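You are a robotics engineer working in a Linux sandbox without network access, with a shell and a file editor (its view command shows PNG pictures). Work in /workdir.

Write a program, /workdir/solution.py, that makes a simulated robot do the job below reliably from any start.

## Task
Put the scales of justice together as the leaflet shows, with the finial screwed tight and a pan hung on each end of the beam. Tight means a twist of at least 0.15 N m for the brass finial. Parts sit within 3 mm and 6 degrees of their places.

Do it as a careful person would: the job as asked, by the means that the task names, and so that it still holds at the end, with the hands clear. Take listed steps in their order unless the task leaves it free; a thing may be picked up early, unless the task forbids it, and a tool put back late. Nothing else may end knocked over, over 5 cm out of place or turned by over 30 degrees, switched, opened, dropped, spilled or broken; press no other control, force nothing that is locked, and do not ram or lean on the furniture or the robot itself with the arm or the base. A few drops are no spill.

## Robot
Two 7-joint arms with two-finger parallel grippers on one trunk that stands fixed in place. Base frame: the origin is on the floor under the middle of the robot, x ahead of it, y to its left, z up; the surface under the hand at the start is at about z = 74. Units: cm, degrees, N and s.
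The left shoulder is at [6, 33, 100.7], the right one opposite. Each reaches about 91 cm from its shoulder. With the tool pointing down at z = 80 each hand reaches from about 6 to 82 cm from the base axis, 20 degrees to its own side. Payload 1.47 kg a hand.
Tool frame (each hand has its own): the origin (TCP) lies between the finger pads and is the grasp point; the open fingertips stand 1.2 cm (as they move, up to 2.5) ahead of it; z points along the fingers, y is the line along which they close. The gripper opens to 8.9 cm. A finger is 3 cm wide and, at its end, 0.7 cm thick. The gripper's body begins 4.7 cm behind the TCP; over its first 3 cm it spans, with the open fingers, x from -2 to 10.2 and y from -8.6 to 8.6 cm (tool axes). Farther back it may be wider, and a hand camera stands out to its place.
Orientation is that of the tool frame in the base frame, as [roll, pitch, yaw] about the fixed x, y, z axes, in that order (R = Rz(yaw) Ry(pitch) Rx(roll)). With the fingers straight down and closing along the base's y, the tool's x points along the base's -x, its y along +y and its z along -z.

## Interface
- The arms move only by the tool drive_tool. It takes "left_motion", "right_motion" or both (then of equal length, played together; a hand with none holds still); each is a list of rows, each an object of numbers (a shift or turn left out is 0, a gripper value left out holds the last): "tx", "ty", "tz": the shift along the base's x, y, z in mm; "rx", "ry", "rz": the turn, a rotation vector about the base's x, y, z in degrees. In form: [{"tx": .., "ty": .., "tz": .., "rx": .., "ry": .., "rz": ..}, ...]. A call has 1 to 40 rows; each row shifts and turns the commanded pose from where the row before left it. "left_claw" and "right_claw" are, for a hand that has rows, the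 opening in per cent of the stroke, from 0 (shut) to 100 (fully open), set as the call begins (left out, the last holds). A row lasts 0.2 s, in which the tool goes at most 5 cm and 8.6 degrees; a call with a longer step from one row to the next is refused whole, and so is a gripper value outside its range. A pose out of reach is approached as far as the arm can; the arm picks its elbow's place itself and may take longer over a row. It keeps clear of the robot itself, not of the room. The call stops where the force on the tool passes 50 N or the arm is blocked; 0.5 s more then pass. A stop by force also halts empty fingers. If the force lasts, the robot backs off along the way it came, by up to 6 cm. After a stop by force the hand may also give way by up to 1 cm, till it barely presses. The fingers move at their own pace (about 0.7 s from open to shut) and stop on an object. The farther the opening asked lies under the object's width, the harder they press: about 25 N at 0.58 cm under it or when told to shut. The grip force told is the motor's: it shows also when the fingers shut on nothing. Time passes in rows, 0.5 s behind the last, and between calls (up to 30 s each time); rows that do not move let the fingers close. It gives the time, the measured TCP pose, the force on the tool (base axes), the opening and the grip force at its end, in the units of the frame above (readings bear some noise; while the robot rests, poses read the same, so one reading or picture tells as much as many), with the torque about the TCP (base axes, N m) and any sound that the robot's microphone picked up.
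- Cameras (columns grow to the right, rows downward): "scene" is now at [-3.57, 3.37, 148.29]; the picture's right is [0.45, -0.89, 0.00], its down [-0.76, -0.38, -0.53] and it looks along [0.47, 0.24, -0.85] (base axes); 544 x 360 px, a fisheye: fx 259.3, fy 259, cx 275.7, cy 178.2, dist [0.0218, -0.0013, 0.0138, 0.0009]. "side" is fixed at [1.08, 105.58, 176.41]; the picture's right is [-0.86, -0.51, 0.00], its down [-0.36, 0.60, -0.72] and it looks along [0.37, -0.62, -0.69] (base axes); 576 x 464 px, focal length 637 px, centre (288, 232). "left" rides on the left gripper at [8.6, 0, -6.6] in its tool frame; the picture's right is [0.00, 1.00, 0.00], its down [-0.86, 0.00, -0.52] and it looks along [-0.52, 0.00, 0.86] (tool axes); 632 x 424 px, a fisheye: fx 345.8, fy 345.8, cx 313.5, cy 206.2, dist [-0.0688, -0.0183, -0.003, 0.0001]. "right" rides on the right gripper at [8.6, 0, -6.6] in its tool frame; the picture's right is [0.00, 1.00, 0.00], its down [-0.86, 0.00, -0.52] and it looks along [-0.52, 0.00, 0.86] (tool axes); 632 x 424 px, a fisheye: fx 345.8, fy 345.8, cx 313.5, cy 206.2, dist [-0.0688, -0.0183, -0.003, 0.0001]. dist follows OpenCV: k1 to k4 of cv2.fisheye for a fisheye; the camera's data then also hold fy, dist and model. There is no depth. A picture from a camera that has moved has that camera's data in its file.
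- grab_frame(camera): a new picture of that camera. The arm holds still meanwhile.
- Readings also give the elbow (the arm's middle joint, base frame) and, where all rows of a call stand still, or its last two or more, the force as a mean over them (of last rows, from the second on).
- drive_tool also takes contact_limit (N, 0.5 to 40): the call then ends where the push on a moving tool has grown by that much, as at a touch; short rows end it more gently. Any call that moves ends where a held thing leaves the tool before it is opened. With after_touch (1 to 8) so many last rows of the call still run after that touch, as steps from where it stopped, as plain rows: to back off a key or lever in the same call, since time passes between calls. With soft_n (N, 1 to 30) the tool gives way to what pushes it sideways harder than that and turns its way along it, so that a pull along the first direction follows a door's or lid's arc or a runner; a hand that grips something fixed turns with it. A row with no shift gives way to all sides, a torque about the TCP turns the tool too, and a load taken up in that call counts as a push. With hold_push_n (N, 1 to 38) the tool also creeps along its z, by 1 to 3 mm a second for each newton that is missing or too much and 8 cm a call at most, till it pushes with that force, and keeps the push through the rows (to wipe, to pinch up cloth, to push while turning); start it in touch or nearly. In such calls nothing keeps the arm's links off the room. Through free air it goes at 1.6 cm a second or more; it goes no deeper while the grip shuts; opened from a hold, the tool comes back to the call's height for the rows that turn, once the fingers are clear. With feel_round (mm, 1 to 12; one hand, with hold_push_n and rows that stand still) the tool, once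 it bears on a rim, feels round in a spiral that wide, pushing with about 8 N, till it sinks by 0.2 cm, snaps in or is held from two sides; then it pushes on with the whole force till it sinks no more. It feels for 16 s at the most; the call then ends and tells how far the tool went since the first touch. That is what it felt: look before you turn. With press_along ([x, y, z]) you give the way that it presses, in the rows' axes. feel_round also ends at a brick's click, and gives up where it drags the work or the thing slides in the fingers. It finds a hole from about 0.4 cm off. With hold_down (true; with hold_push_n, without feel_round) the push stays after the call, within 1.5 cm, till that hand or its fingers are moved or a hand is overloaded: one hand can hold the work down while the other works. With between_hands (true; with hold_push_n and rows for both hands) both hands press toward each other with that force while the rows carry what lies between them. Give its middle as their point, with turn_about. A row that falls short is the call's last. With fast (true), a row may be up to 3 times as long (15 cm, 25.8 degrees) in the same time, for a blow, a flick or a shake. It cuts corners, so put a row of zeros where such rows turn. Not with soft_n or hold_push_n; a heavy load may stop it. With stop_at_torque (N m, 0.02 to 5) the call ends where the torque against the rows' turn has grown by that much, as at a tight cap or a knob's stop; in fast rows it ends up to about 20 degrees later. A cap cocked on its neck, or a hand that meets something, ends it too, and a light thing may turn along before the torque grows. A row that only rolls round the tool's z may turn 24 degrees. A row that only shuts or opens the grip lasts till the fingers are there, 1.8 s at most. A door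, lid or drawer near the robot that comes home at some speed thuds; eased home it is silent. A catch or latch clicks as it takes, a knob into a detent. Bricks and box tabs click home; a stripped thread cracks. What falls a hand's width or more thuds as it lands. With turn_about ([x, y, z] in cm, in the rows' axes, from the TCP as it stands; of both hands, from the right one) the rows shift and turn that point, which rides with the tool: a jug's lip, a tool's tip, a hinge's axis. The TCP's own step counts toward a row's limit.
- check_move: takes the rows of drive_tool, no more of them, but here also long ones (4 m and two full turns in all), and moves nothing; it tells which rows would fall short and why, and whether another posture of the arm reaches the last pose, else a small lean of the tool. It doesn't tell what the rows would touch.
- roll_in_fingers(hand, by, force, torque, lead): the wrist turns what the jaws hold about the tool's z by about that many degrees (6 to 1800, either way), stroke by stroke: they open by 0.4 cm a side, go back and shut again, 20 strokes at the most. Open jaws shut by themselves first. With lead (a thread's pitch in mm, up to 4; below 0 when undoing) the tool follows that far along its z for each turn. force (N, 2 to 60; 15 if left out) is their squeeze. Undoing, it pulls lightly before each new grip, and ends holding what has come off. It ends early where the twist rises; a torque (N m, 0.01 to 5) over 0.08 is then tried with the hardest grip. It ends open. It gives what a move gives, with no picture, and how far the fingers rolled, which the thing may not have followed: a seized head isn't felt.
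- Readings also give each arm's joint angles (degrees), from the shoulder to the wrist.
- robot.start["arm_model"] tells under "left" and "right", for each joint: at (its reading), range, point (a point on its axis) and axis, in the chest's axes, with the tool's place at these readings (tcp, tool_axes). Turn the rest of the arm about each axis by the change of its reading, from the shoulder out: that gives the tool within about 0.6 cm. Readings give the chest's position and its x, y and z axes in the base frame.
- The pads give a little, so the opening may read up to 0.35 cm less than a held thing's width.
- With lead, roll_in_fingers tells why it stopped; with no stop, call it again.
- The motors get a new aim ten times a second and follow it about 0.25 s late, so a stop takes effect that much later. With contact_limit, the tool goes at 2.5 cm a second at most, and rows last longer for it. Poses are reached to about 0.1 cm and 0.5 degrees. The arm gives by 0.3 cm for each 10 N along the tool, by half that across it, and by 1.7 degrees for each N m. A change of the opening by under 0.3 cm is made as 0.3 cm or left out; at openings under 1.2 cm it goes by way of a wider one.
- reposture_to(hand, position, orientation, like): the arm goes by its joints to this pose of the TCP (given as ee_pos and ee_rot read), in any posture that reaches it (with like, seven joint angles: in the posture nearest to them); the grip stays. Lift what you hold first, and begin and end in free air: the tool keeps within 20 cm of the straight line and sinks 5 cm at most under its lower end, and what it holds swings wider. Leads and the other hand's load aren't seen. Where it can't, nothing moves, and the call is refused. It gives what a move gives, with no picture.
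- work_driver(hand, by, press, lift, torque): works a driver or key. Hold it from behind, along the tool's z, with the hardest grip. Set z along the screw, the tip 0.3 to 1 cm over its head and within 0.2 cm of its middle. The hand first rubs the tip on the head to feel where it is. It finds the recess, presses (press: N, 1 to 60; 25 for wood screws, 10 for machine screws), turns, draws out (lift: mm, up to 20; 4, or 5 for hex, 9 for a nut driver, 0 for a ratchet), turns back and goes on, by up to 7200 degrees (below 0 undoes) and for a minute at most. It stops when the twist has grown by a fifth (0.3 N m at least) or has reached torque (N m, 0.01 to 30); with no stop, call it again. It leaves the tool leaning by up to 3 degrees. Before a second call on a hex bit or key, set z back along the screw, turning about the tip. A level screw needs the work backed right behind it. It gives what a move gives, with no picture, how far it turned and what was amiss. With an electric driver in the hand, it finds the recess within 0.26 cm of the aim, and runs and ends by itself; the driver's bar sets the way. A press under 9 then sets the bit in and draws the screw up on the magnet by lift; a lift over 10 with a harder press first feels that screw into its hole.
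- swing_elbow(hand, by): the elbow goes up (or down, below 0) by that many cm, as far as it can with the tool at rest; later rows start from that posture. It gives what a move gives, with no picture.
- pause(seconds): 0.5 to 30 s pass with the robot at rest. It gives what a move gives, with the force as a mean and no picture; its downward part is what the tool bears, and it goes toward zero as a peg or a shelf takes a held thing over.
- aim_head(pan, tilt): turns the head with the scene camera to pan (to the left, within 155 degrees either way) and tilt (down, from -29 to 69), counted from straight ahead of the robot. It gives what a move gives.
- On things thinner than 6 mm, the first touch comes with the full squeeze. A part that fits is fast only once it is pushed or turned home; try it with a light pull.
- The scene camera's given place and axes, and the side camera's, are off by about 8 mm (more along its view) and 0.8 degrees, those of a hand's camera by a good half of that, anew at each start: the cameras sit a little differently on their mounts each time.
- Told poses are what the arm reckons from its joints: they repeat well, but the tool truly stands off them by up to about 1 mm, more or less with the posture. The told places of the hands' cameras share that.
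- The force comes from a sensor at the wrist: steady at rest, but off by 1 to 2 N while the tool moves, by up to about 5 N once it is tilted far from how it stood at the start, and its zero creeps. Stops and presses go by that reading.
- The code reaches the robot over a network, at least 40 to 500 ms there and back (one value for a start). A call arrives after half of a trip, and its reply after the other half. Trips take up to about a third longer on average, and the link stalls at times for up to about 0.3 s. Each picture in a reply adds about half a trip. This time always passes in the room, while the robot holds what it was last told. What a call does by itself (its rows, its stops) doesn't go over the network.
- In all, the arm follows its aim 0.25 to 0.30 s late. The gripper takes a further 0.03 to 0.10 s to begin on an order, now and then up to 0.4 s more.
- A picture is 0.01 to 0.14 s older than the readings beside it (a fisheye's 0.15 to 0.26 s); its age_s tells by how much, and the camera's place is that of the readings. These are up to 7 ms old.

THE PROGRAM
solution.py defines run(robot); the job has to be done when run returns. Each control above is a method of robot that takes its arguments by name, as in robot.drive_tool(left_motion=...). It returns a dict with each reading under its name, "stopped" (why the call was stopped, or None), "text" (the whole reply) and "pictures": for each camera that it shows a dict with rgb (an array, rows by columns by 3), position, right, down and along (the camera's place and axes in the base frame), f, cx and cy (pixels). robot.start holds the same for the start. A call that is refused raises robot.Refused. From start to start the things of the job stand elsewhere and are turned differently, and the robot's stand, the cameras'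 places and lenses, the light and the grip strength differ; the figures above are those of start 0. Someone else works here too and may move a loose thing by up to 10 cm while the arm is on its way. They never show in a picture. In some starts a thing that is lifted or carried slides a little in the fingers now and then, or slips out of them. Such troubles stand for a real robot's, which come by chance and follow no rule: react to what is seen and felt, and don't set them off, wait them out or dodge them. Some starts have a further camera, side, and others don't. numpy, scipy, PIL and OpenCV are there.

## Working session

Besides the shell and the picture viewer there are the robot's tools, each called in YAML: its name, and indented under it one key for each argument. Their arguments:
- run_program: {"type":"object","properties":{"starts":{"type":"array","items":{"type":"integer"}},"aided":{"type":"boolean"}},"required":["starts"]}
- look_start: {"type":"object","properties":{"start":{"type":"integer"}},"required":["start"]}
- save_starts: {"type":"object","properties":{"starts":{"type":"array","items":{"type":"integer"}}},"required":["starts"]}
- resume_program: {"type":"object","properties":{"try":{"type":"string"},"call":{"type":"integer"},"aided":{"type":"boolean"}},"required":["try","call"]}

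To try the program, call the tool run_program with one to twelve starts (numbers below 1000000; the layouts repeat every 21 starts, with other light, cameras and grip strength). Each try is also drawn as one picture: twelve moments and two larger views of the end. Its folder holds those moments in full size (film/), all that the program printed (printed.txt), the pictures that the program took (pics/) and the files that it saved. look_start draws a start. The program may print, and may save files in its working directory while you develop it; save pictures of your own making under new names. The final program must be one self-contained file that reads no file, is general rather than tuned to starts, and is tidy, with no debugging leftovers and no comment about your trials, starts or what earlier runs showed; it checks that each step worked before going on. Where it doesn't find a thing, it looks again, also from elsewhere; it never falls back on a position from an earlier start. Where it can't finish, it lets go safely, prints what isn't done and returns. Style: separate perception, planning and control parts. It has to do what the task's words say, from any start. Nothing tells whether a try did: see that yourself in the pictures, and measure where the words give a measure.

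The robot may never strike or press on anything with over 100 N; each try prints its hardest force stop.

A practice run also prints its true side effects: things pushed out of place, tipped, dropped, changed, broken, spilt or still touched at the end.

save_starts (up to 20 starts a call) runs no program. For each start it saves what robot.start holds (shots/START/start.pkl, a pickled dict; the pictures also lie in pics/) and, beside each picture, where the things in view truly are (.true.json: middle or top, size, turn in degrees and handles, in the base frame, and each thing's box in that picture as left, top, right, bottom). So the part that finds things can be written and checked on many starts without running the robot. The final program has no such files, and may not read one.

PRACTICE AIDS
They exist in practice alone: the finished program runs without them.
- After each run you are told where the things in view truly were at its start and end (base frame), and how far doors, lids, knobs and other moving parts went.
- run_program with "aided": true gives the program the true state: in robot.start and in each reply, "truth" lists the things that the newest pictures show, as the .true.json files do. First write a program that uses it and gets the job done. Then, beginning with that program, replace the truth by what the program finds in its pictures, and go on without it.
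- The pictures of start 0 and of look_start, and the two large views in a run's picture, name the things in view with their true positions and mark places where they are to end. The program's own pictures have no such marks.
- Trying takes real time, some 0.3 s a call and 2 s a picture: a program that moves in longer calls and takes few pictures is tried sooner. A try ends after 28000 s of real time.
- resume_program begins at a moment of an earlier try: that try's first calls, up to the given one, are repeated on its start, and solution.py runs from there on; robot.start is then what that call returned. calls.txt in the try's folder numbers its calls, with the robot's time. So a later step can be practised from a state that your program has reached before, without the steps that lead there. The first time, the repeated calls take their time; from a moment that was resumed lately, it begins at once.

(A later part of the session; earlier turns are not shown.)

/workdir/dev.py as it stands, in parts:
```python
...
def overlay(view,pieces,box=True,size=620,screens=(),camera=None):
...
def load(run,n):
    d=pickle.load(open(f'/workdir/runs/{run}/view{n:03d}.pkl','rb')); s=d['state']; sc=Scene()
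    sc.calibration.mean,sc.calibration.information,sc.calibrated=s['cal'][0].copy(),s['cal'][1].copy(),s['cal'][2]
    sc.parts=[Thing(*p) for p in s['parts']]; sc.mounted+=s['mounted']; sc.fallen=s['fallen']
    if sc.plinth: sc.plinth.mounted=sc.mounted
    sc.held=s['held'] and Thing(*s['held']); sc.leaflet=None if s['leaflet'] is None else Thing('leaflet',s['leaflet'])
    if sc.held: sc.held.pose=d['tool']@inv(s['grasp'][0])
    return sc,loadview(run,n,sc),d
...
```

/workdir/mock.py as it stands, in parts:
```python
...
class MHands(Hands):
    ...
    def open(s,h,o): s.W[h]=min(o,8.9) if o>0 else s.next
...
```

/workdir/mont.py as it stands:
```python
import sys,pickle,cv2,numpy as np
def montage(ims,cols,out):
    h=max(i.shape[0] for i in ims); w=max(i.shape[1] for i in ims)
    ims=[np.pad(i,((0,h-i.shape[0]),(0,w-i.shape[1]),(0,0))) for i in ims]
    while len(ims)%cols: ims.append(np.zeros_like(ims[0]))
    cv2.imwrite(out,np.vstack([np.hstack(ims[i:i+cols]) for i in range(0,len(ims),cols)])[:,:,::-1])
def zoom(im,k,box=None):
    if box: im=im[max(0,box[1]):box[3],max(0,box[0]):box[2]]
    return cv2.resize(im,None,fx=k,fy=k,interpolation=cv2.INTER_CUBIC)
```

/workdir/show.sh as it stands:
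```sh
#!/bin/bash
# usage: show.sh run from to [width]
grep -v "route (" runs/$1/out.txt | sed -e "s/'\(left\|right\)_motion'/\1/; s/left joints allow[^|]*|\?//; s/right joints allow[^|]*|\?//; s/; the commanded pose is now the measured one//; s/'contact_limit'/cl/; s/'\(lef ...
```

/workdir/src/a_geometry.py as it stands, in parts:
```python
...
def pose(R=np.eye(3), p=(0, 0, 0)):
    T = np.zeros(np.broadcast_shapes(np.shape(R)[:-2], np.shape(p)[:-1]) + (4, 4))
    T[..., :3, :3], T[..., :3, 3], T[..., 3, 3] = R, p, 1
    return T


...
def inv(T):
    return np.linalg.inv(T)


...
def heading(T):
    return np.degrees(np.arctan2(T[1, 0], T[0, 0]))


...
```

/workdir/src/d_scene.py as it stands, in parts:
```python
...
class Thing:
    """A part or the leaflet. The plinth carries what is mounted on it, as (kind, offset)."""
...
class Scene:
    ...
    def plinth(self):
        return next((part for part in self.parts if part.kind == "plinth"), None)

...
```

```bash
cd /workdir && cat /tmp/m0.txt | tail -9 | cut -c1-420; grep -n "pan has moved" runs/022_start26/out.txt | head -3; grep -v "route (" runs/022_start26/out.txt | grep -A40 -B8 -m1 "pan has moved" | grep -v "^   #" | cut -c1-170
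```

```text
7 {'seed': 1, 'drops': 3, 'moves': 2} 181s picks 25 | MOVED finial [59.4 39.9 75.2] | the finial has moved | FALLS finial [60.8 27.4 75.9] lean 0 | the finial has left the fingers | MOVED finial [63.3 18.7 75.9] | the finial has moved | FALLS pan [66.1 28.  76.3] lean 107 | the pan has left the fingers | Not done: pan, inspection
8 {'seed': 1, 'drops': 3, 'moves': 2} 36s picks 8 | MOVED beam [62.2 -6.  75.2] | the beam has moved | MOVED beam [70.  -1.4 75.2] | the beam has moved | The scales are put together.
9 {'seed': 1, 'drops': 3, 'moves': 2} 162s picks 25 | FALLS finial [61.8 23.1 75.2] lean 90 | the finial has left the fingers | FALLS finial [ 30.5 -23.4  75.9] lean 0 | the finial has left the fingers | FALLS pan [ 58.8 -16.4  76.3] lean 107 | the pan has left the fingers | MOVED pan [57.5 30.1 78.3] | the pan has moved | MOVED plinth [42.2  2.6 82.2] | the plinth has moved | Not done: pan, inspection
10 {'seed': 1, 'drops': 3, 'moves': 2} 47s picks 9 | MOVED finial [70.5 22.4 75.2] | the finial has moved | MOVED finial [77.5 28.1 75.2] | the finial has moved | FALLS pan [65.2 23.6 78.3] lean 0 | the pan has left the fingers | The scales are put together.
11 {'seed': 1, 'drops': 3, 'moves': 2} 111s picks 17 | MOVED column [47.1 36.9 79.5] | the column has moved | FALLS beam [ 66.6 -21.   74.7] lean 121 | the beam has left the fingers | MOVED plinth [49.5 20.4 82.2] | the plinth has moved | Not done: beam, finial, tightening, pan, pan, inspection
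12 {'seed': 1, 'drops': 3, 'moves': 2} 131s picks 23 | MOVED column [65.   5.9 79.5] | the column has moved | FALLS column [72.8  3.6 79.5] lean 0 | the column has left the fingers | MOVED beam [77.9  7.9 75.2] | the beam has moved | FALLS pan [81.5 32.1 76.3] lean 107 | the pan has left the fingers | Not done: pan, inspection
13 {'seed': 1, 'drops': 3, 'moves': 2} 52s picks 13 | MOVED column [55.1 21.  79.5] | the column has moved | MOVED column [51.3 12.9 79.5] | the column has moved | FALLS finial [48.2  8.4 75.2] lean 90 | the finial has left the fingers | FALLS finial [49.8  2.4 75.2] lean 90 | the finial has left the fingers | FALLS finial [38.8  5.4 75.9] lean 0 | the finial has left the fingers | The scales are put together.
14 {'seed': 1, 'drops': 3, 'moves': 2} 51s picks 13 | FALLS column [76.4 30.5 75.8] lean 92 | the column has left the fingers | FALLS column [58.5 -4.6 79.5] lean 0 | the column has left the fingers | FALLS beam [ 53.5 -23.2  74.7] lean 121 | the beam has left the fingers | MOVED beam [58.3 -7.  75.2] | the beam has moved | MOVED beam [ 50.2 -11.1  75.2] | the beam has moved | The scales are put together.
15 {'seed': 1, 'drops': 3, 'moves': 2} 52s picks 9 | MOVED finial [55.2 -2.4 75.2] | the finial has moved | FALLS finial [ 44.9 -16.3  75.2] lean 90 | the finial has left the fingers | MOVED finial [ 36.  -15.2  75.2] | the finial has moved | The scales are put together.
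247:the pan has moved
253:the pan has moved
259:the pan has moved
the pan sits 2.4 mm and 0.8 degrees from its place
  choose (9.8s) pan cost 9.3 right w2.20 tool [ 65.02 -26.36  83.59] tilt 40 -> seat [74.17 11.57 81.42] yaw -83.8 lean 0.0
  view 34 call 167
  _confirm (0.1s) pan True [ 66.08 -25.14  73.97] yaw -5.6 lean 0.0 fit 0.74 rise 0.00
the pan has moved
  choose (11.0s) pan cost 9.3 right w2.20 tool [ 65.82 -23.55  83.59] tilt 40 -> seat [74.17 11.57 81.42] yaw -83.8 lean 0.0
  view 35 call 170
  _confirm (0.0s) pan True [ 66.03 -25.11  73.97] yaw 123.3 lean 0.0 fit 0.89 rise 0.00
the pan has moved
  choose (15.1s) pan cost 9.3 right w2.20 tool [ 64.96 -26.3   83.59] tilt 40 -> seat [74.17 11.57 81.42] yaw -83.8 lean 0.0
  view 36 call 173
  _confirm (0.1s) pan True [ 66.06 -25.12  73.97] yaw 173.8 lean 0.0 fit 0.75 rise 0.00
the pan has moved
  choose (12.2s) pan cost 9.3 right w2.20 tool [ 65.81 -23.53  83.59] tilt 40 -> seat [74.17 11.57 81.42] yaw -83.8 lean 0.0
  view 37 call 176
  _confirm (0.1s) pan True [ 66.01 -25.1   73.97] yaw -56.6 lean 0.0 fit 0.88 rise 0.00
the pan has moved
  choose (14.6s) pan cost 9.3 right w2.20 tool [ 64.94 -26.3   83.59] tilt 40 -> seat [74.17 11.57 81.42] yaw -83.8 lean 0.0
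  view 38 call 179
  _confirm (0.1s) pan True [ 66.05 -25.14  73.97] yaw -7.2 lean 0.0 fit 0.74 rise 0.00
the pan has moved
  choose (13.7s) pan cost 9.3 right w2.20 tool [ 65.83 -23.55  83.59] tilt 40 -> seat [74.17 11.57 81.42] yaw -83.8 lean 0.0
  view 39 call 182
  _confirm (0.1s) pan True [ 66.03 -25.08  73.97] yaw 123.3 lean 0.0 fit 0.88 rise 0.00
the pan has moved
  choose (11.9s) pan cost 9.3 right w2.20 tool [ 64.96 -26.28  83.59] tilt 40 -> seat [74.17 11.57 81.42] yaw -83.8 lean 0.0
  view 40 call 185
  _confirm (0.0s) pan True [ 66.06 -25.12  73.97] yaw 123.9 lean 0.0 fit 0.88 rise 0.00
  view 41 call 191
  locate_held (0.2s) [74.75  5.41 84.17] yaw 94.6 lean 0.9 in tool [-4.91 -0.08  8.25] fit 0.58
  _confirm (0.1s) plinth True [73.19 19.99 73.97] yaw 94.9 lean 0.0 fit 0.69 rise 0.06
  deviation (0.0s) beam [-0.04 -0.01  0.03] yaw -0.2 lean 0.2 fit 0.82
  _confirm (0.1s) plinth True [73.19 19.96 73.97] yaw 95.1 lean 0.0 fit 0.70 rise 0.08
  view 42 call 194
```

View /workdir/runs/022_start21/film.png

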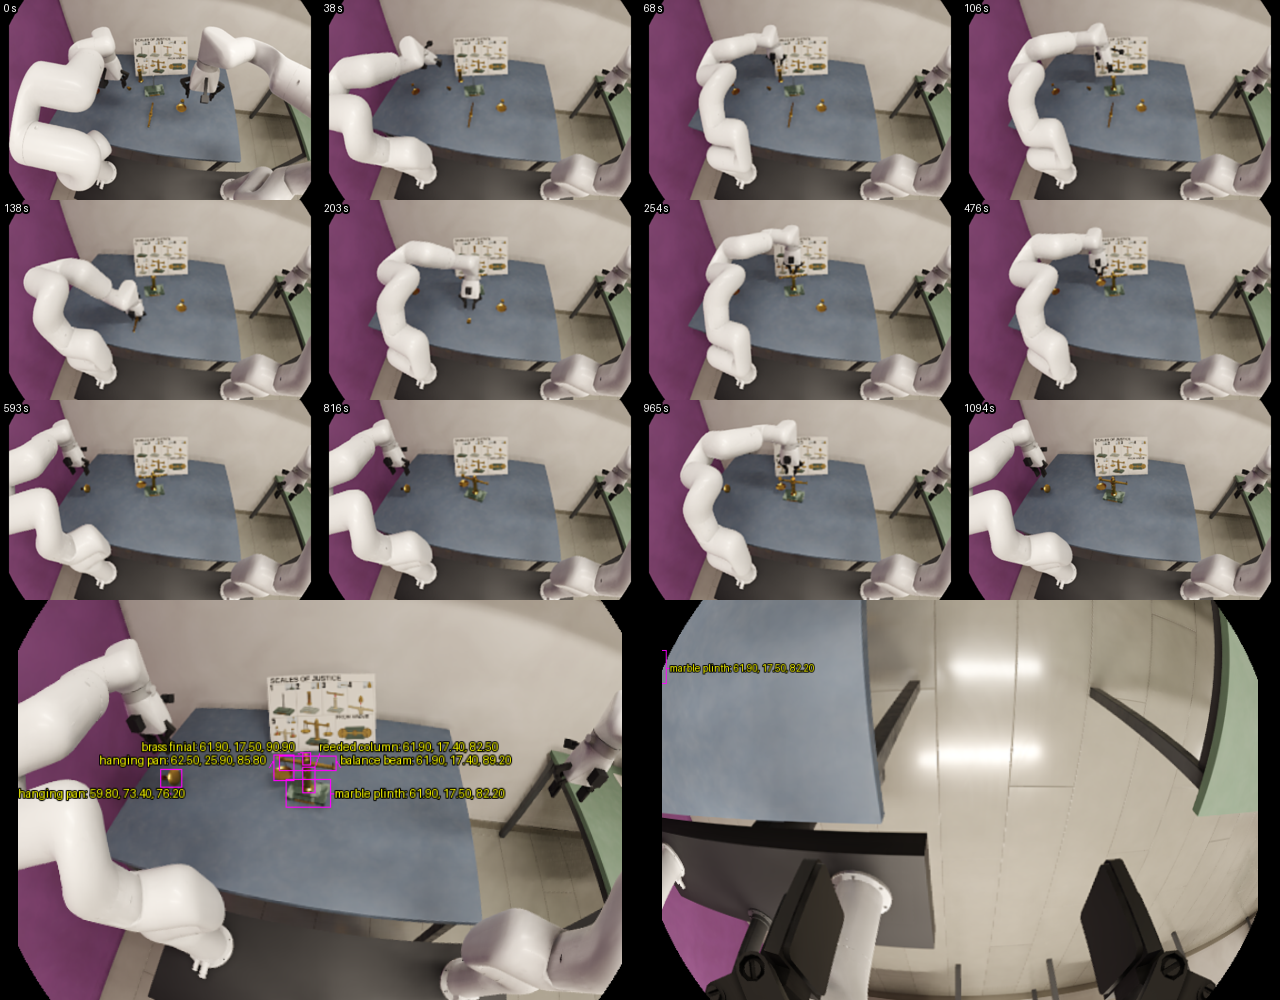

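```bash
cd /workdir && n=$(grep -v "route (" runs/022_start21/out.txt | grep -n -m1 "the pan sits" | cut -d: -f1); ./show.sh 022_start21 $n $((n+110)) 230 | grep -v "deviation\|_confirm.*plinth\|  view" | cut -c1-250
```

```text
the pan sits 1.7 mm and 0.9 degrees from its place
  choose (3.7s) pan cost 5.5 left w2.20 tool [59.26 62.53 84.17] tilt 12 -> seat [69.62 10.3  81.47] yaw -71.5 lean 0.0
   #165 t=490 drive {left: 14} -> p[58.49, 61.05, 91.93] r[-179.6, -12.1, 64.9] F[0.9, -0.4, -0.1] T0.02 w3.60 J[-5, 21, -24, 102, 1, 49, 38] 
  _confirm (0.0s) pan True [59.49 62.83 74.02] yaw -24.5 lean 0.0 fit 0.90 rise 0.00
   #168 t=493 drive {left: 1} -> p[58.7, 60.99, 91.0] r[-179.7, -12.2, 65.4] F[0.6, 0.1, -0.2] T0.02 w3.60 J[-5, 22, -24, 102, 1, 48, 39] 
   #169 t=497 drive {left: 16, cl: 6.0} -> p[59.18, 62.44, 84.16] r[-179.7, -12.2, 65.4] F[0.7, -0.1, -0.2] T0.02 w3.60 J[-8, 30, -22, 103, 4, 39, 36] 
   #170 t=498 drive {left: 1, claw: 0.0} -> p[59.2, 62.4, 84.17] r[-179.9, -12.0, 65.4] F[1.0, -0.1, 0.1] T0.01 w2.21 J[-8, 30, -22, 103, 5, 39, 36] 
   #171 t=501 drive {left: 27} -> p[59.35, 62.14, 93.49] r[-179.6, -11.9, 64.8] F[1.1, -0.2, -0.2] T0.03 w0.00 J[-6, 23, -23, 97, 2, 52, 37]  stopped in row 4 (left hand): the held thing left the tool
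the pan has left the fingers
   #172 t=502 drive {left: 1, claw: 100.0} -> p[59.38, 62.14, 93.54] r[-179.7, -12.0, 64.8] F[0.9, -0.1, -0.3] T0.02 w8.88 J[-6, 23, -23, 97, 2, 52, 37] 
   #173 t=506 drive {left: 13} -> p[57.94, 40.03, 102.92] r[-179.7, -35.0, -0.1] F[1.3, -0.8, 0.2] T0.07 w8.88 J[2, -12, -10, 134, 7, 23, -14] 
   #176 t=511 drive {left: 15} -> p[57.93, 24.01, 102.92] r[180.0, -15.1, 90.1] F[0.9, -0.2, -0.3] T0.02 w8.88 J[12, 13, 4, 91, -16, 81, 110] 
   #179 t=518 drive {left: 27} -> p[58.01, 31.9, 102.99] r[-179.8, -15.1, -90.2] F[1.0, 0.2, -0.1] T-0.04 w8.88 J[-16, 9, 11, 97, 14, 76, -98] 
   #182 t=524 drive {left: 15} -> p[43.92, 52.06, 107.97] r[179.9, -0.1, 0.0] F[0.4, 0.6, -0.2] T-0.01 w8.88 J[-26, -11, -1, 110, 0, 81, -27] 
   #183 t=524 repos {'hand': 'left', 'position': [44.0, 52.0, 108.0]} -> p[43.96, 52.04, 107.98] r[179.9, -0.1, -0.1] F[0.7, -0.1, -0.3] T0.0 w8.88 J[-26, -10, -1, 110, 0, 81, -27] 
   #184 t=529 drive {right: 17} -> p[58.0, -8.02, 102.99] r[-179.8, -35.2, -0.1] F[-0.4, -1.2, -0.3] T0.11 w8.88 J[-1, 0, 31, 119, -30, 33, 51] 
   #187 t=533 drive {right: 12} -> p[58.0, -6.09, 103.02] r[180.0, -12.3, -70.1] F[-0.3, -0.6, -1.0] T0.02 w8.88 J[12, 27, 28, 74, -24, 86, 111] 
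   #190 t=541 drive {right: 27} -> p[57.95, -5.88, 103.03] r[179.9, -14.9, 110.1] F[-0.4, -0.7, -0.7] T-0.02 w8.88 J[-24, 37, 67, 80, -19, 79, -71] 
  _confirm (0.3s) pan True [59.39 63.01 74.02] yaw 156.3 lean 0.0 fit 0.92 rise -0.00
  survey (5.4s) plinth [66.92 18.44 74.02] yaw 107.7 lean 0.0; pan [59.39 63.01 74.02] yaw 156.3 lean 0.0; leaflet [85.5  16.   74.02] yaw 12.0 lean 0.0 cal [ 0.06 -0.26 -0.03  0.01 -0.    0.    0.01  0.17  0.97 -0.   -0.   -0.   
  choose (2.9s) pan cost 5.5 left w2.20 tool [59.18 62.53 84.17] tilt 12 -> seat [69.61 10.38 81.47] yaw -71.5 lean 0.0
   #193 t=553 drive {right: 18} -> p[43.96, -51.99, 108.02] r[179.8, -0.1, 0.2] F[-0.1, -0.4, -0.6] T0.01 w8.88 J[-67, -14, 35, 110, 8, 81, -34] 
   #194 t=555 repos {'hand': 'right', 'position': [44.0, -52.0, 108.0]} -> p[44.01, -52.02, 108.01] r[179.8, 0.0, 0.1] F[-0.4, -1.0, -0.6] T0.01 w8.88 J[-26, -10, 0, 110, 0, 81, -26] 
   #195 t=556 drive {left: 1, claw: 40.4} -> p[43.96, 52.03, 107.98] r[179.9, -0.1, -0.1] F[0.7, 0.3, -0.1] T0.0 w3.60 J[-26, -10, -1, 110, 0, 81, -27] 
   #196 t=560 drive {left: 13} -> p[58.52, 61.0, 92.04] r[-179.7, -12.0, 66.3] F[1.0, -0.1, 0.0] T0.04 w3.60 J[-23, 20, -3, 102, -9, 50, 46] 
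  _confirm (0.1s) pan True [59.44 62.85 74.02] yaw 156.5 lean 0.0 fit 0.93 rise 0.00
   #199 t=562 drive {left: 1} -> p[58.71, 61.0, 91.05] r[-179.8, -12.0, 66.3] F[0.7, -0.1, 0.0] T0.02 w3.60 J[-23, 21, -3, 102, -9, 48, 46] 
   #200 t=566 drive {left: 17, cl: 6.0} -> p[59.27, 62.36, 84.1] r[-179.8, -12.0, 66.3] F[0.9, -0.1, -0.4] T0.02 w3.60 J[-24, 28, -4, 103, -10, 40, 46] 
   #201 t=567 drive {left: 1, claw: 0.0} -> p[59.28, 62.36, 84.1] r[-179.8, -12.0, 66.3] F[1.0, 0.0, -0.1] T0.03 w2.21 J[-24, 28, -4, 103, -10, 40, 46] 
   #202 t=570 drive {left: 24} -> p[62.64, 58.17, 94.3] r[-179.7, -12.0, 62.1] F[1.0, -0.4, 0.2] T0.02 w0.00 J[-20, 23, -2, 93, -9, 55, 45]  stopped in row 6 (left hand): the held thing left the tool
the pan has left the fingers
   #203 t=571 drive {left: 1, claw: 100.0} -> p[62.62, 58.19, 94.28] r[-179.7, -12.0, 62.2] F[0.7, -0.1, 0.1] T0.02 w8.88 J[-20, 23, -2, 93, -9, 55, 45] 
   #204 t=574 drive {left: 12} -> p[57.96, 40.01, 103.0] r[-179.9, -34.8, -0.1] F[1.3, 0.0, 0.2] T0.0 w8.88 J[-15, -12, 7, 133, 15, 25, -20] 
   #207 t=580 drive {left: 16} -> p[58.02, 23.96, 102.96] r[-180.0, -15.0, 89.9] F[0.5, -0.1, -0.5] T0.02 w8.88 J[-1, 14, 20, 91, -19, 82, 112] 
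   #210 t=588 drive {left: 27} -> p[58.04, 32.0, 103.0] r[-179.9, -15.0, -90.1] F[0.4, 0.4, -0.2] T-0.02 w8.88 J[-35, 10, 33, 97, 10, 75, -95] 
   #213 t=593 drive {left: 15} -> p[44.02, 52.05, 108.05] r[-180.0, -0.2, 0.0] F[0.3, 0.4, -0.4] T0.01 w8.88 J[-46, -11, 17, 110, 3, 81, -30] 
   #214 t=594 repos {'hand': 'left', 'position': [44.0, 52.0, 108.0]} -> p[43.97, 52.03, 108.02] r[-179.9, -0.2, -0.1] F[0.4, 0.1, -0.3] T0.0 w8.88 J[-30, -11, 3, 110, 1, 81, -27] 
   #215 t=598 drive {right: 17} -> p[57.95, -7.93, 102.94] r[-180.0, -34.9, -0.1] F[-0.3, -0.9, -0.4] T0.09 w8.88 J[-2, 0, 31, 119, -30, 34, 51] 
   #218 t=603 drive {right: 12} -> p[58.08, -6.01, 102.96] r[-179.9, -12.2, -69.8] F[-0.1, -0.3, -1.0] T0.0 w8.88 J[12, 27, 29, 74, -24, 86, 110] 
   #221 t=610 drive {right: 27} -> p[57.98, -6.0, 103.01] r[-180.0, -14.9, 109.9] F[-0.3, -1.0, -0.8] T-0.01 w8.88 J[-25, 37, 68, 80, -20, 80, -70] 
  _confirm (0.2s) pan True [59.29 69.45 77.52] yaw -177.8 lean 106.6 fit 0.82 rise -0.00
  survey (4.0s) plinth [66.92 18.44 74.02] yaw 107.7 lean 0.0; pan [59.29 69.45 77.52] yaw -177.8 lean 106.6; leaflet [85.5  16.   74.02] yaw 12.0 lean 0.0 cal [ 0.06 -0.26 -0.03  0.01 -0.    0.    0.01  0.17  0.97 -0.   -0.   -0.
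  choose (0.0s) None
  drag (0.1s) None
  drag (12.8s) None
  workable (0.3s) [63.92 18.44 74.02] yaw 107.7 lean 0.0 True
  drag (0.7s) plinth cost 6.0 left w2.45 tool [66.92 18.44 91.72] tilt 0 -> table [63.92 18.44 74.02] yaw 107.7 lean 0.0
   #224 t=627 drive {right: 18} -> p[43.95, -51.99, 108.01] r[179.9, 0.0, -0.1] F[-0.2, -0.5, -0.4] T-0.01 w8.88 J[-67, -13, 36, 110, 8, 81, -33] 
   #225 t=629 repos {'hand': 'right', 'position': [44.0, -52.0, 108.0]} -> p[44.0, -51.99, 107.98] r[179.8, -0.1, 0.1] F[-0.3, -0.7, -0.8] T0.02 w8.88 J[-26, -11, -1, 110, 0, 81, -26] 
   #226 t=630 drive {left: 1, claw: 43.3} -> p[44.0, 52.05, 108.0] r[-179.9, -0.2, -0.1] F[0.5, 0.0, -0.1] T0.0 w3.89 J[-30, -11, 3, 110, 1, 81, -27] 
   #227 t=634 drive {left: 15} -> p[66.91, 18.38, 99.64] r[179.9, 0.3, -12.1] F[0.6, -0.1, -0.2] T0.0 w3.89 J[2, 33, 18, 67, -10, 81, 6] 
   #230 t=637 drive {left: 1} -> p[66.97, 18.42, 98.75] r[179.9, 0.3, -12.0] F[0.5, 0.0, 0.1] T0.0 w3.89 J[2, 33, 18, 69, -10, 79, 6] 
   #231 t=641 drive {left: 17, cl: 6.0} -> p[66.92, 18.43, 91.68] r[-179.9, -0.1, -12.5] F[0.5, 0.0, -0.1] T0.0 w3.89 J[1, 34, 17, 79, -10, 68, 7] 
   #232 t=642 drive {left: 1, claw: 0.0} -> p[66.96, 18.41, 91.68] r[-179.8, -0.1, -12.5] F[0.7, 1.8, 0.3] T-0.03 w2.47 J[1, 34, 17, 79, -10, 68, 7] 
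   #233 t=644 drive {left: 7} -> p[64.13, 18.03, 92.4] r[-179.5, -0.7, -13.0] F[5.5, -2.2, -1.1] T-0.17 w2.52 J[1, 28, 18, 88, -10, 65, 7] 
   #234 t=645 drive {left: 1} -> p[64.08, 18.15, 92.38] r[179.6, -0.6, -12.1] F[6.6, -5.3, 7.3] T-0.12 w2.52 J[0, 28, 18, 88, -9, 65, 8] 
   #235 t=647 drive {left: 1, claw: 43.3} -> p[64.12, 17.89, 92.31] r[-179.8, -0.5, -12.5] F[0.5, 0.0, -0.1] T0.0 w3.84 J[1, 28, 18, 88, -9, 65, 8] 
   #236 t=650 drive {left: 11} -> p[63.66, 18.8, 99.54] r[179.6, 0.8, -11.5] F[0.3, 0.3, -0.3] T0.0 w3.84 J[0, 26, 18, 79, -7, 77, 7] 
  choose (0.0s) None
  drag (0.2s) None
  drag (8.1s) None
  workable (0.2s) [63.34 17.86 74.02] yaw 106.6 lean 0.0 True
  drag (0.5s) plinth cost 6.0 left w2.45 tool [66.34 17.86 91.72] tilt 0 -> table [63.34 17.86 74.02] yaw 106.6 lean 0.0
   #239 t=660 drive {left: 1} -> p[66.34, 17.88, 99.73] r[179.9, 0.1, -13.2] F[0.6, 0.0, 0.3] T0.0 w3.84 J[2, 32, 17, 70, -9, 80, 6] 
   #242 t=663 drive {left: 1} -> p[66.33, 17.84, 98.69] r[179.9, 0.0, -15.3] F[0.4, 0.0, 0.1] T0.0 w3.84 J[2, 32, 18, 72, -9, 78, 4] 
   #243 t=666 drive {left: 16, cl: 6.0} -> p[66.3, 17.83, 91.67] r[179.9, 0.0, -15.2] F[0.5, 0.0, -0.2] T0.0 w3.84 J[2, 33, 17, 81, -10, 67, 4] 
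   #244 t=668 drive {left: 1, claw: 0.0} -> p[66.3, 17.84, 91.69] r[179.9, 0.0, -15.2] F[0.5, 0.2, 0.2] T0.01 w2.47 J[2, 33, 17, 81, -10, 67, 4] 
   #245 t=670 drive {left: 7} -> p[63.51, 17.61, 92.3] r[-179.8, -0.8, -13.7] F[4.4, -3.1, -1.6] T-0.11 w2.52 J[1, 26, 17, 90, -9, 64, 7] 
   #246 t=671 drive {left: 1} -> p[63.34, 17.45, 92.21] r[179.4, -0.2, -13.7] F[4.7, -6.3, 4.3] T-0.04 w2.47 J[1, 27, 18, 90, -8, 64, 6] 
   #247 t=673 drive {left: 1, claw: 43.3} -> p[62.95, 16.83, 91.84] r[179.3, 0.1, -14.2] F[0.6, 0.0, -0.2] T0.0 w3.84 J[1, 27, 18, 90, -8, 64, 6] 
   #248 t=676 drive {left: 11} -> p[63.17, 18.21, 99.63] r[179.7, 0.4, -13.2] F[0.4, 0.0, -0.2] T-0.01 w3.84 J[1, 24, 17, 81, -7, 76, 6] 
   #251 t=679 drive {left: 1, claw: 100.0} -> p[63.17, 18.22, 99.65] r[179.7, 0.4, -13.2] F[0.3, 0.0, -0.1] T-0.01 w8.88 J[1, 24, 17, 81, -7, 76, 6] 
   #252 t=682 drive {left: 9} -> p[57.92, 39.96, 103.02] r[179.8, -34.6, 0.2] F[1.0, -0.4, 0.5] T0.03 w8.88 J[-15, -12, 6, 133, 14, 25, -20] 
   #255 t=688 drive {left: 16} -> p[58.03, 24.05, 103.02] r[179.9, -15.0, 90.3] F[0.6, 0.0, -0.4] T0.02 w8.88 J[-1, 13, 19, 91, -19, 82, 112] 
   #258 t=695 drive {left: 27} -> p[57.95, 31.95, 103.02] r[179.8, -14.9, -90.0] F[0.4, 0.0, 0.0] T-0.01 w8.88 J[-34, 10, 32, 97, 10, 76, -95] 
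   #261 t=700 drive {left: 15} -> p[43.99, 52.02, 107.99] r[-179.8, 0.0, 0.1] F[0.5, 0.0, -0.1] T0.0 w8.88 J[-45, -11, 16, 110, 3, 81, -29] 
   #262 t=702 repos {'hand': 'left', 'position': [44.0, 52.0, 108.0]} -> p[44.02, 51.96, 107.99] r[-179.7, 0.1, 0.0] F[0.4, -0.1, -0.3] T0.01 w8.88 J[-26, -10, 0, 110, 0, 81, -26] 
   #263 t=706 drive {right: 17} -> p[58.06, -7.94, 102.96] r[-180.0, -34.7, -0.1] F[-0.4, -1.1, -0.7] T0.1 w8.88 J[-1, 0, 31, 118, -30, 34, 50] 
   #266 t=711 drive {right: 12} -> p[57.92, -6.02, 102.95] r[-179.7, -11.8, -70.1] F[-0.3, -0.7, -0.7] T0.01 w8.88 J[12, 26, 28, 75, -23, 86, 111] 
   #269 t=718 drive {right: 27} -> p[57.93, -6.01, 102.97] r[-179.8, -14.8, 110.0] F[-0.3, -0.9, -0.9] T-0.01 w8.88 J[-24, 36, 66, 80, -19, 80, -71] 
```

```bash
cd /workdir && for r in 022_start36 022_start28; do echo $r; grep -v "route (" runs/$r/out.txt | grep  "left the tool\|^the\|choose\|survey\|search\|drag\|  locate_held" | sed -e 's/survey (\([0-9.]*s\)).*/survey \1/' | cut -c1-200; done
```

```text
022_start36
  survey 16.5s
  choose (2.9s) column cost 4.6 left w3.20 tool [70.84 24.07 85.43] tilt 12 -> seat [69.21 12.18 76.98] yaw 161.3 lean 0.0
  locate_held (0.2s) [69.41 12.22 92.46] yaw 161.1 lean 1.0 in tool [-2.07 -0.1  11.16] fit 0.87
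  locate_held (0.2s) [69.27 12.28 90.9 ] yaw 161.1 lean 0.2 in tool [-2.08 -0.13 11.09] fit 0.88
the column sits 0.5 mm and 0.1 degrees from its place
  choose (4.6s) beam cost 13.0 right w1.95 tool [77.73 -6.21 77.03] tilt 45 -> seat [69.3  12.26 87.98] yaw 161.3 lean 0.0
   #54 t=124 drive {'right_motion': 25} -> p[77.75, -6.18, 85.6] r[-179.7, -44.9, 84.3] F[4.0, -0.3, 0.0] T0.47 w0.00 J[0, 66, 25, 48, 24, 59, -88] right joints allow a turn about the tool's z of: [27
the beam has left the fingers
  survey 16.4s
  choose (4.4s) beam cost 12.9 right w1.95 tool [77.76 -6.24 77.03] tilt 45 -> seat [69.24 12.14 87.98] yaw 161.2 lean 0.0
  locate_held (0.4s) [69.2  12.17 92.4 ] yaw 161.4 lean 0.5 in tool [-1.72  0.03  2.61] fit 0.78
  locate_held (0.2s) [69.13 12.17 90.86] yaw 161.4 lean 0.4 in tool [-1.7   0.05  2.62] fit 0.82
the beam sits 1.3 mm and 0.3 degrees from its place
  choose (5.3s) finial cost 11.7 right w2.45 tool [58.21  5.3  77.12] tilt 30 -> table [42.    8.   73.98] yaw 0.0 lean 0.0
the finial has to be taken another way
  choose (6.6s) finial cost 14.0 left w2.45 tool [57.74  7.18 76.68] tilt 0 -> table [40.08  8.   75.21] yaw 0.0 lean 90.0
   #111 t=260 drive {'left_motion': 18} -> p[41.68, 7.91, 87.65] r[-179.5, -0.2, -3.2] F[0.1, 0.2, 0.0] T-0.01 w0.00 J[16, 1, 20, 132, -1, 47, 33] left joints allow a turn about the tool's z of: [200.
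the finial has left the fingers
  survey 7.8s
  choose (4.8s) finial cost 13.8 left w2.45 tool [54.99  2.55 76.68] tilt 0 -> table [40.08  8.   75.21] yaw 0.0 lean 90.0
   #143 t=336 drive {'left_motion': 12} -> p[42.67, 7.27, 87.69] r[-179.2, -0.6, 0.1] F[-0.2, 0.3, -0.2] T0.0 w0.00 J[10, 3, 26, 130, -3, 48, 38] left joints allow a turn about the tool's z of: [210.0
the finial has left the fingers
  survey 6.0s
  choose (3.9s) finial cost 11.1 right w2.45 tool [42.03  6.49 77.12] tilt 30 -> table [42.    8.   73.98] yaw 0.0 lean 0.0
  locate_held (0.1s) [42.15  7.68 76.65] yaw 134.7 lean 9.8 in tool [-1.13  0.03  3.28] fit 0.58
  choose (1.1s) finial cost 4.7 left w2.45 tool [41.77  8.1  76.88] tilt 0 -> seat [69.24 12.21 89.48] yaw 161.4 lean 0.0
  locate_held (0.1s) [69.16 12.27 92.31] yaw -3.7 lean 2.0 in tool [-0.03 -0.04  2.96] fit 0.62
  locate_held (0.1s) [69.26 12.26 90.83] yaw -3.1 lean 0.3 in tool [-0.03 -0.02  2.96] fit 0.64
the finial sits 0.3 mm and 0.2 degrees from its place
the finial is home and bears a twist of over 0.15 N m
  choose (10.5s) pan cost 4.9 left w2.20 tool [56.91 -7.81 84.18] tilt 0 -> seat [61.29 15.01 81.43] yaw 161.3 lean 0.0
  choose (8.3s) pan cost 5.0 left w2.20 tool [53.9  25.79 84.18] tilt 0 -> seat [61.29 15.01 81.43] yaw 161.3 lean 0.0
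   #224 t=652 drive {'left_motion': 17} -> p[54.15, -3.3, 95.67] r[-179.8, -0.2, 2.8] F[-0.1, 0.3, 0.2] T-0.02 w0.00 J[35, 27, 3, 83, -2, 70, 41] left joints allow a turn about the tool's z of: [230.0
the pan has left the fingers
  survey 7.5s
  choose (9.0s) pan cost 5.1 left w2.20 tool [ 56.13 -11.85  84.18] tilt 0 -> seat [61.19 14.88 81.43] yaw 161.3 lean 0.0
  choose (8.1s) pan cost 5.0 left w2.20 tool [53.9  25.78 84.18] tilt 0 -> seat [61.19 14.88 81.43] yaw 161.3 lean 0.0
  locate_held (0.3s) [55.26 16.81 83.86] yaw -18.1 lean 1.0 in tool [-0.08  0.05 10.43] fit 0.69
  locate_held (0.2s) [59.08 15.61 84.08] yaw -18.7 lean 0.1 in tool [-0.09  0.06 10.44] fit 0.70
  locate_held (0.2s) [61.27 14.88 84.03] yaw -18.2 lean 0.4 in tool [-0.12  0.08 10.43] fit 0.78
  locate_held (0.1s) [61.29 14.77 83.46] yaw -18.8 lean 0.3 in tool [-0.14  0.09 10.46] fit 0.75
the pan sits 2.9 mm and 1.0 degrees from its place
  choose (11.5s) pan cost 8.3 left w2.20 tool [ 56.03 -10.8   83.95] tilt 25 -> seat [77.42  9.48 81.43] yaw -18.6 lean 0.0
  locate_held (0.1s) [82.14 14.66 83.88] yaw 161.6 lean 2.5 in tool [-2.83 -0.37  9.98] fit 0.63
  locate_held (0.1s) [79.44  8.89 84.03] yaw 161.9 lean 0.6 in tool [-2.85 -0.38 10.03] fit 0.74
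  locate_held (0.2s) [77.31  9.69 84.13] yaw 162.2 lean 0.3 in tool [-2.85 -0.37 10.01] fit 0.72
  locate_held (0.1s) [77.33  9.67 83.39] yaw 161.6 lean 0.2 in tool [-2.9  -0.39 10.06] fit 0.74
the pan sits 1.7 mm and 2.2 degrees from its place
the pan sits 1.6 mm and 2.1 degrees from its place
the pan sits 1.5 mm and 3.3 degrees from its place
022_start28
  survey 19.4s
  drag (4.4s) plinth cost 0.4 left w1.00 tool [69.53  1.69 87.88] tilt 20 -> table [67.04  1.69 73.99] yaw 90.9 lean 0.0
the plinth is not where it was
  choose (1.9s) column cost 4.9 left w3.20 tool [76.41 22.69 85.43] tilt 12 -> seat [64.87 -4.2  76.99] yaw 91.8 lean 0.0
  locate_held (0.3s) [64.94 -4.32 92.57] yaw 167.3 lean 0.6 in tool [-2.05  0.09 11.04] fit 0.87
  locate_held (0.3s) [65.05 -4.11 90.79] yaw 166.8 lean 0.3 in tool [-2.04  0.06 11.04] fit 0.86
the column sits 1.1 mm and 0.2 degrees from its place
  choose (0.3s) beam cost 5.0 right w1.95 tool [44.32  5.89 76.67] tilt 0 -> seat [64.99 -4.14 87.99] yaw 92.1 lean 0.0
  locate_held (0.2s) [65.02 -4.14 92.57] yaw -88.3 lean 0.2 in tool [-0.02  0.07  2.48] fit 0.72
  locate_held (0.2s) [64.96 -4.27 90.81] yaw -87.8 lean 0.2 in tool [-0.04  0.02  2.48] fit 0.76
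the beam sits 0.7 mm and 0.2 degrees from its place
  choose (11.8s) finial cost 10.3 left w2.45 tool [67.62 38.9  76.78] tilt 60 -> table [42.   12.   73.99] yaw 0.0 lean 0.0
  locate_held (0.2s) [42.07 12.01 76.54] yaw -14.9 lean 0.9 in tool [0.25 0.03 3.37] fit 0.79
  choose (2.0s) finial cost 4.4 right w2.45 tool [41.93 12.08 76.88] tilt 0 -> seat [64.95 -4.26 89.49] yaw 92.3 lean 0.0
  locate_held (0.2s) [64.76 -4.35 92.39] yaw -177.8 lean 2.1 in tool [-0.17  0.05  2.91] fit 0.63
  locate_held (0.2s) [64.85 -4.29 90.86] yaw -178.0 lean 0.1 in tool [-0.18  0.05  2.92] fit 0.63
the finial sits 1.0 mm and 0.2 degrees from its place
the finial is home and bears a twist of over 0.15 N m
  choose (6.2s) pan cost 4.8 left w2.20 tool [54.08 31.91 84.19] tilt 0 -> seat [64.57  4.2  81.44] yaw 92.2 lean 0.0
  choose (7.4s) pan cost 4.8 left w2.20 tool [ 47.38 -10.61  84.19] tilt 0 -> seat [64.57  4.2  81.44] yaw 92.2 lean 0.0
  locate_held (0.3s) [64.32 10.55 84.15] yaw -88.1 lean 0.2 in tool [-0.03 -0.05 10.05] fit 0.81
  locate_held (0.3s) [64.53  6.62 84.02] yaw -87.6 lean 0.2 in tool [-0.01 -0.02 10.  ] fit 0.84
  locate_held (0.1s) [64.57  4.34 83.93] yaw -88.2 lean 0.5 in tool [-0.04 -0.07 10.13] fit 0.72
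  locate_held (0.1s) [64.55  4.35 83.33] yaw -88.1 lean 0.5 in tool [-0.11 -0.07 10.16] fit 0.74
the pan sits 1.3 mm and 0.5 degrees from its place
  choose (4.7s) pan cost 4.8 right w2.20 tool [ 47.38 -10.61  84.19] tilt 0 -> seat [ 65.24 -12.69  81.44] yaw -87.7 lean 0.0
   #171 t=520 drive {'right_motion': 11} -> p[56.51, -16.22, 94.97] r[-177.8, 0.5, 4.0] F[0.4, 0.2, 0.3] T0.0 w0.00 J[-1, 13, 21, 104, -3, 63, 16] right joints allow a turn about the tool's z of: [160
the pan has left the fingers
  survey 4.3s
  choose (4.6s) pan cost 4.8 right w2.20 tool [ 40.97 -14.64  84.19] tilt 0 -> seat [ 65.28 -12.75  81.44] yaw -87.6 lean 0.0
  locate_held (0.2s) [ 65.56 -19.    84.25] yaw 92.7 lean 1.0 in tool [ 0.07 -0.05  9.93] fit 0.86
  locate_held (0.5s) [ 65.39 -15.14  84.03] yaw 92.1 lean 0.1 in tool [ 0.08 -0.01  9.97] fit 0.86
  locate_held (0.5s) [ 65.23 -12.73  84.03] yaw 91.9 lean 0.3 in tool [ 0.07 -0.    9.95] fit 0.88
  locate_held (0.3s) [ 65.27 -12.72  83.42] yaw 91.8 lean 0.2 in tool [ 0.08 -0.05  9.95] fit 0.89
the pan sits 2.8 mm and 3.8 degrees from its place
the pan sits 2.5 mm and 0.6 degrees from its place
the pan sits 2.4 mm and 0.1 degrees from its place
```

```bash
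cd /workdir && cat > t.py <<'E'
from dev import *
for run in ('022_start27','022_start36'):
    fs=sorted(glob.glob(f'runs/{run}/view*.pkl'))
    for f in fs[-22:]:
        d=pickle.load(open(f,'rb')); s=d['state']
        tr=[(t['name'][:7],t['centre'],t['yaw']%180,t['tilt']) for t in (d['truth'] or []) if t['name'] in('hanging pan','balance beam')]
        held=s['held'] and round(heading(d['tool']@inv(s['grasp'][0]))%180,1)
        print(f[-7:-4],d['call'],'held',held,[ (p[1][:2,3].round(0).tolist(),round(heading(p[1])%180,1)) for p in s['parts'] if p[0]=='pan'],[(t[0][0],t[1][0],t[2],t[3]) for t in tr])
E
python3 t.py | sed 's/np.float64//g'
```

```text
029 139 held 158.0 [([57.0, 37.0], (178.4))] [('b', 65.4, 158.0, 0), ('h', 57.0, 179.0, 0), ('h', 55.3, 158.0, 1)]
030 142 held 158.3 [([57.0, 37.0], (178.4))] [('b', 65.4, 158.0, 0), ('h', 57.0, 179.0, 0), ('h', 57.5, 158.0, 1)]
031 145 held 158.0 [([57.0, 37.0], (178.4))] [('b', 65.4, 158.0, 0), ('h', 57.0, 179.0, 0), ('h', 57.5, 157.0, 1)]
032 151 held None [([57.0, 37.0], (178.4))] [('b', 65.4, 158.0, 0), ('h', 57.0, 179.0, 0), ('h', 57.5, 156.0, 0)]
033 154 held None [([57.0, 37.0], (178.4))] [('b', 65.4, 158.0, 0), ('h', 57.0, 179.0, 0), ('h', 57.5, 156.0, 0)]
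034 160 held 158.5 [] [('b', 65.4, 158.0, 0), ('h', 73.2, 158.0, 0), ('h', 57.5, 156.0, 0)]
035 163 held 158.4 [] [('b', 65.4, 158.0, 0), ('h', 75.5, 157.0, 1), ('h', 57.5, 156.0, 0)]
036 167 held 158.1 [] [('b', 65.4, 158.0, 0), ('h', 73.1, 158.0, 0), ('h', 57.5, 156.0, 0)]
037 170 held 158.2 [] [('b', 65.4, 158.0, 0), ('h', 73.2, 158.0, 0), ('h', 57.5, 156.0, 0)]
038 177 held None [] [('b', 65.5, 159.0, 0), ('h', 73.4, 165.0, 0), ('h', 57.5, 157.0, 0)]
039 181 held None [] [('b', 65.5, 159.0, 0), ('h', 73.4, 165.0, 0), ('h', 57.5, 157.0, 0)]
040 184 held None [] [('b', 65.5, 159.0, 0), ('h', 73.4, 165.0, 0), ('h', 57.5, 157.0, 0)]
041 187 held None [] [('b', 65.5, 159.0, 0), ('h', 73.4, 165.0, 0), ('h', 57.5, 157.0, 0)]
042 194 held None [] [('b', 65.5, 159.0, 0), ('h', 73.4, 165.0, 0), ('h', 57.5, 157.0, 0)]
043 196 held None [] [('b', 65.5, 159.0, 0), ('h', 73.4, 165.0, 0), ('h', 57.5, 157.0, 0)]
044 199 held None [] [('b', 65.5, 159.0, 0), ('h', 73.4, 165.0, 0), ('h', 57.5, 157.0, 0)]
045 202 held None [] [('b', 65.5, 159.0, 0), ('h', 73.4, 165.0, 0), ('h', 57.5, 157.0, 0)]
046 205 held None [] [('b', 65.5, 159.0, 0), ('h', 73.4, 165.0, 0), ('h', 57.5, 157.0, 0)]
047 209 held None [] [('b', 65.5, 159.0, 0), ('h', 73.4, 165.0, 0), ('h', 57.5, 157.0, 0)]
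048 212 held None [] [('b', 65.5, 159.0, 0), ('h', 73.4, 165.0, 0), ('h', 57.5, 157.0, 0)]
049 215 held None [] [('b', 65.5, 159.0, 0), ('h', 73.4, 165.0, 0), ('h', 57.5, 157.0, 0)]
050 218 held None [] [('b', 65.5, 159.0, 0), ('h', 73.4, 165.0, 0), ('h', 57.5, 157.0, 0)]
046 220 held None [([57.0, -8.0], (78.8)), ([54.0, 26.0], (163.8))] [('b', 69.3, 162.0, 0), ('h', 54.0, 164.0, 0), ('h', 57.1, 79.0, 0)]
047 228 held None [([54.0, 26.0], (163.8))] [('b', 69.3, 162.0, 0), ('h', 54.0, 164.0, 0), ('h', 56.3, 81.0, 0)]
048 231 held None [([54.0, 26.0], (163.8))] [('b', 69.3, 162.0, 0), ('h', 54.0, 164.0, 0), ('h', 56.3, 81.0, 0)]
049 234 held None [([54.0, 26.0], (163.8))] [('b', 69.3, 162.0, 0), ('h', 54.0, 164.0, 0), ('h', 56.3, 81.0, 0)]
050 240 held None [([54.0, 26.0], (163.8))] [('b', 69.3, 162.0, 0), ('h', 54.0, 164.0, 0), ('h', 56.3, 81.0, 0)]
051 243 held None [([54.0, 26.0], (163.8))] [('b', 69.3, 162.0, 0), ('h', 54.0, 164.0, 0), ('h', 56.3, 81.0, 0)]
052 246 held None [([54.0, 26.0], (163.8))] [('b', 69.3, 162.0, 0), ('h', 54.0, 164.0, 0), ('h', 56.3, 81.0, 0)]
053 252 held None [([56.0, -12.0], (80.3)), ([54.0, 26.0], (164.0))] [('b', 69.3, 162.0, 0), ('h', 54.0, 164.0, 0), ('h', 56.3, 81.0, 0)]
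054 258 held 161.3 [([56.0, -12.0], (80.3))] [('b', 69.3, 162.0, 0), ('h', 55.2, 161.0, 0), ('h', 56.3, 81.0, 0)]
055 262 held 161.4 [([56.0, -12.0], (80.3))] [('b', 69.3, 162.0, 0), ('h', 59.1, 161.0, 1), ('h', 56.3, 81.0, 0)]
056 265 held 161.3 [([56.0, -12.0], (80.3))] [('b', 69.3, 162.0, 0), ('h', 61.3, 161.0, 1), ('h', 56.3, 81.0, 0)]
057 268 held 161.3 [([56.0, -12.0], (80.3))] [('b', 69.3, 162.0, 0), ('h', 61.3, 160.0, 1), ('h', 56.3, 81.0, 0)]
058 275 held None [([56.0, -12.0], (80.3))] [('b', 69.3, 161.0, 0), ('h', 61.3, 160.0, 0), ('h', 56.3, 81.0, 0)]
059 278 held None [([56.0, -12.0], (80.3))] [('b', 69.3, 161.0, 0), ('h', 61.3, 160.0, 0), ('h', 56.3, 81.0, 0)]
060 284 held 161.2 [] [('b', 69.3, 161.0, 0), ('h', 61.3, 160.0, 0), ('h', 82.0, 155.0, 3)]
061 288 held 161.1 [] [('b', 69.3, 161.0, 0), ('h', 61.3, 160.0, 0), ('h', 79.4, 155.0, 1)]
062 291 held 161.9 [] [('b', 69.3, 161.0, 0), ('h', 61.3, 160.0, 0), ('h', 77.3, 155.0, 0)]
063 294 held 161.7 [] [('b', 69.3, 161.0, 0), ('h', 61.3, 160.0, 0), ('h', 77.3, 154.0, 0)]
064 300 held None [] [('b', 69.3, 161.0, 0), ('h', 61.3, 160.0, 0), ('h', 77.3, 154.0, 0)]
065 304 held None [] [('b', 69.3, 161.0, 0), ('h', 61.3, 160.0, 0), ('h', 77.3, 154.0, 0)]
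066 306 held None [] [('b', 69.3, 161.0, 0), ('h', 61.3, 160.0, 0), ('h', 77.3, 154.0, 0)]
067 308 held None [] [('b', 69.3, 161.0, 0), ('h', 61.3, 160.0, 0), ('h', 77.3, 154.0, 0)]
```

```bash
cd /workdir && grep -A12 "#17[0-6] " runs/022_start27/out.txt | grep "#17[0-7] " | sort -u | cut -c1-330; grep "#27[6-9] \|#28[0-3] " runs/022_start36/out.txt | cut -c1-220; cat > t.py <<'E'
from dev import *
ims=[]
for run,n in (('022_start36',59),('022_start36',62),('022_start36',64),('022_start26',34),('022_start26',35),('022_start27',38)):
    sc,v,d=load(run,n)
    if sc.held: T=sc.held.pose
    elif [p for p in sc.parts if p.kind=='pan']: T=[p for p in sc.parts if p.kind=='pan'][0].pose
    else: T=sc.plinth.pose@sc.mounted[-1][1]
    ims.append(overlay(v,Thing('pan',T).pieces,size=420))
montage(ims,3,'v/a.png')
E
python3 t.py
```

```text
   #171 t=514 drive {'left_motion': 1, 'contact_limit': 6.0} -> p[72.84, 17.63, 93.54] r[179.8, -12.0, 53.3] F[0.3, 0.6, -1.1] T0.01 w2.11 J[19, 43, -4, 62, -9, 71, 72] 
   #172 t=516 drive {'left_motion': 13, 'contact_limit': 3.0} -> p[72.85, 17.67, 92.68] r[179.8, -12.0, 53.3] F[0.8, 0.5, -1.2] T0.01 w2.11 J[19, 44, -4, 63, -9, 70, 72] left joints allow a turn about the tool's z of: [260.0, -110.0] | stopped in row 6 (left hand): the force on the tool changed by as much as was asked; the comma
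   #173 t=527 drive {'left_motion': 1, 'hold_push_n': 4, 'feel_round': 4, 'press_along': [0, 0, -1]} -> p[73.05, 17.3, 91.76] r[179.7, -12.7, 53.1] F[-0.5, 2.6, -0.5] T0.01 w2.05 J[20, 44, -4, 63, -9, 68, 73] left joints allow a turn about the tool's z of: [260.0, -110.0] | the left tool went since the first touch: [0.21, -0.36,
   #174 t=528 drive {'left_motion': 1, 'left_claw': 40.4} -> p[73.08, 17.18, 91.76] r[179.7, -12.7, 53.1] F[0.2, 0.9, -0.6] T0.01 w3.56 J[20, 44, -4, 63, -9, 68, 73] 
   #175 t=531 drive {'left_motion': 11} -> p[71.98, 15.88, 99.59] r[179.7, -12.7, 53.1] F[0.5, 0.7, -0.4] T0.0 w3.56 J[21, 43, -4, 53, -9, 80, 72] 
   #276 t=773 drive {'left_motion': 25} -> p[55.68, -7.45, 91.16] r[179.8, -25.0, -84.5] F[0.3, 0.9, -0.2] T-0.03 w3.60 J[-11, 38, 55, 99, -17, 41, -41] 
   #279 t=775 drive {'left_motion': 1} -> p[55.99, -7.67, 90.3] r[179.9, -25.0, -84.5] F[0.2, 0.7, 0.0] T-0.03 w3.60 J[-10, 40, 54, 98, -17, 40, -40] 
   #280 t=779 drive {'left_motion': 17, 'contact_limit': 6.0} -> p[56.31, -10.66, 84.03] r[179.8, -25.1, -84.5] F[0.2, 0.8, -0.1] T-0.02 w3.60 J[-1, 47, 47, 95, -22, 34, -38] 
   #281 t=780 drive {'left_motion': 1, 'left_claw': 0.0} -> p[56.37, -10.68, 84.21] r[-180.0, -25.2, -84.5] F[1.0, 0.9, 2.4] T-0.03 w2.20 J[-1, 47, 47, 95, -22, 34, -38] 
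   #282 t=787 drive {'left_motion': 22} -> p[80.46, 14.41, 94.08] r[-179.9, -25.1, -3.8] F[0.0, 0.4, -0.3] T-0.03 w2.04 J[2, 48, 22, 62, -27, 49, 24] 
```

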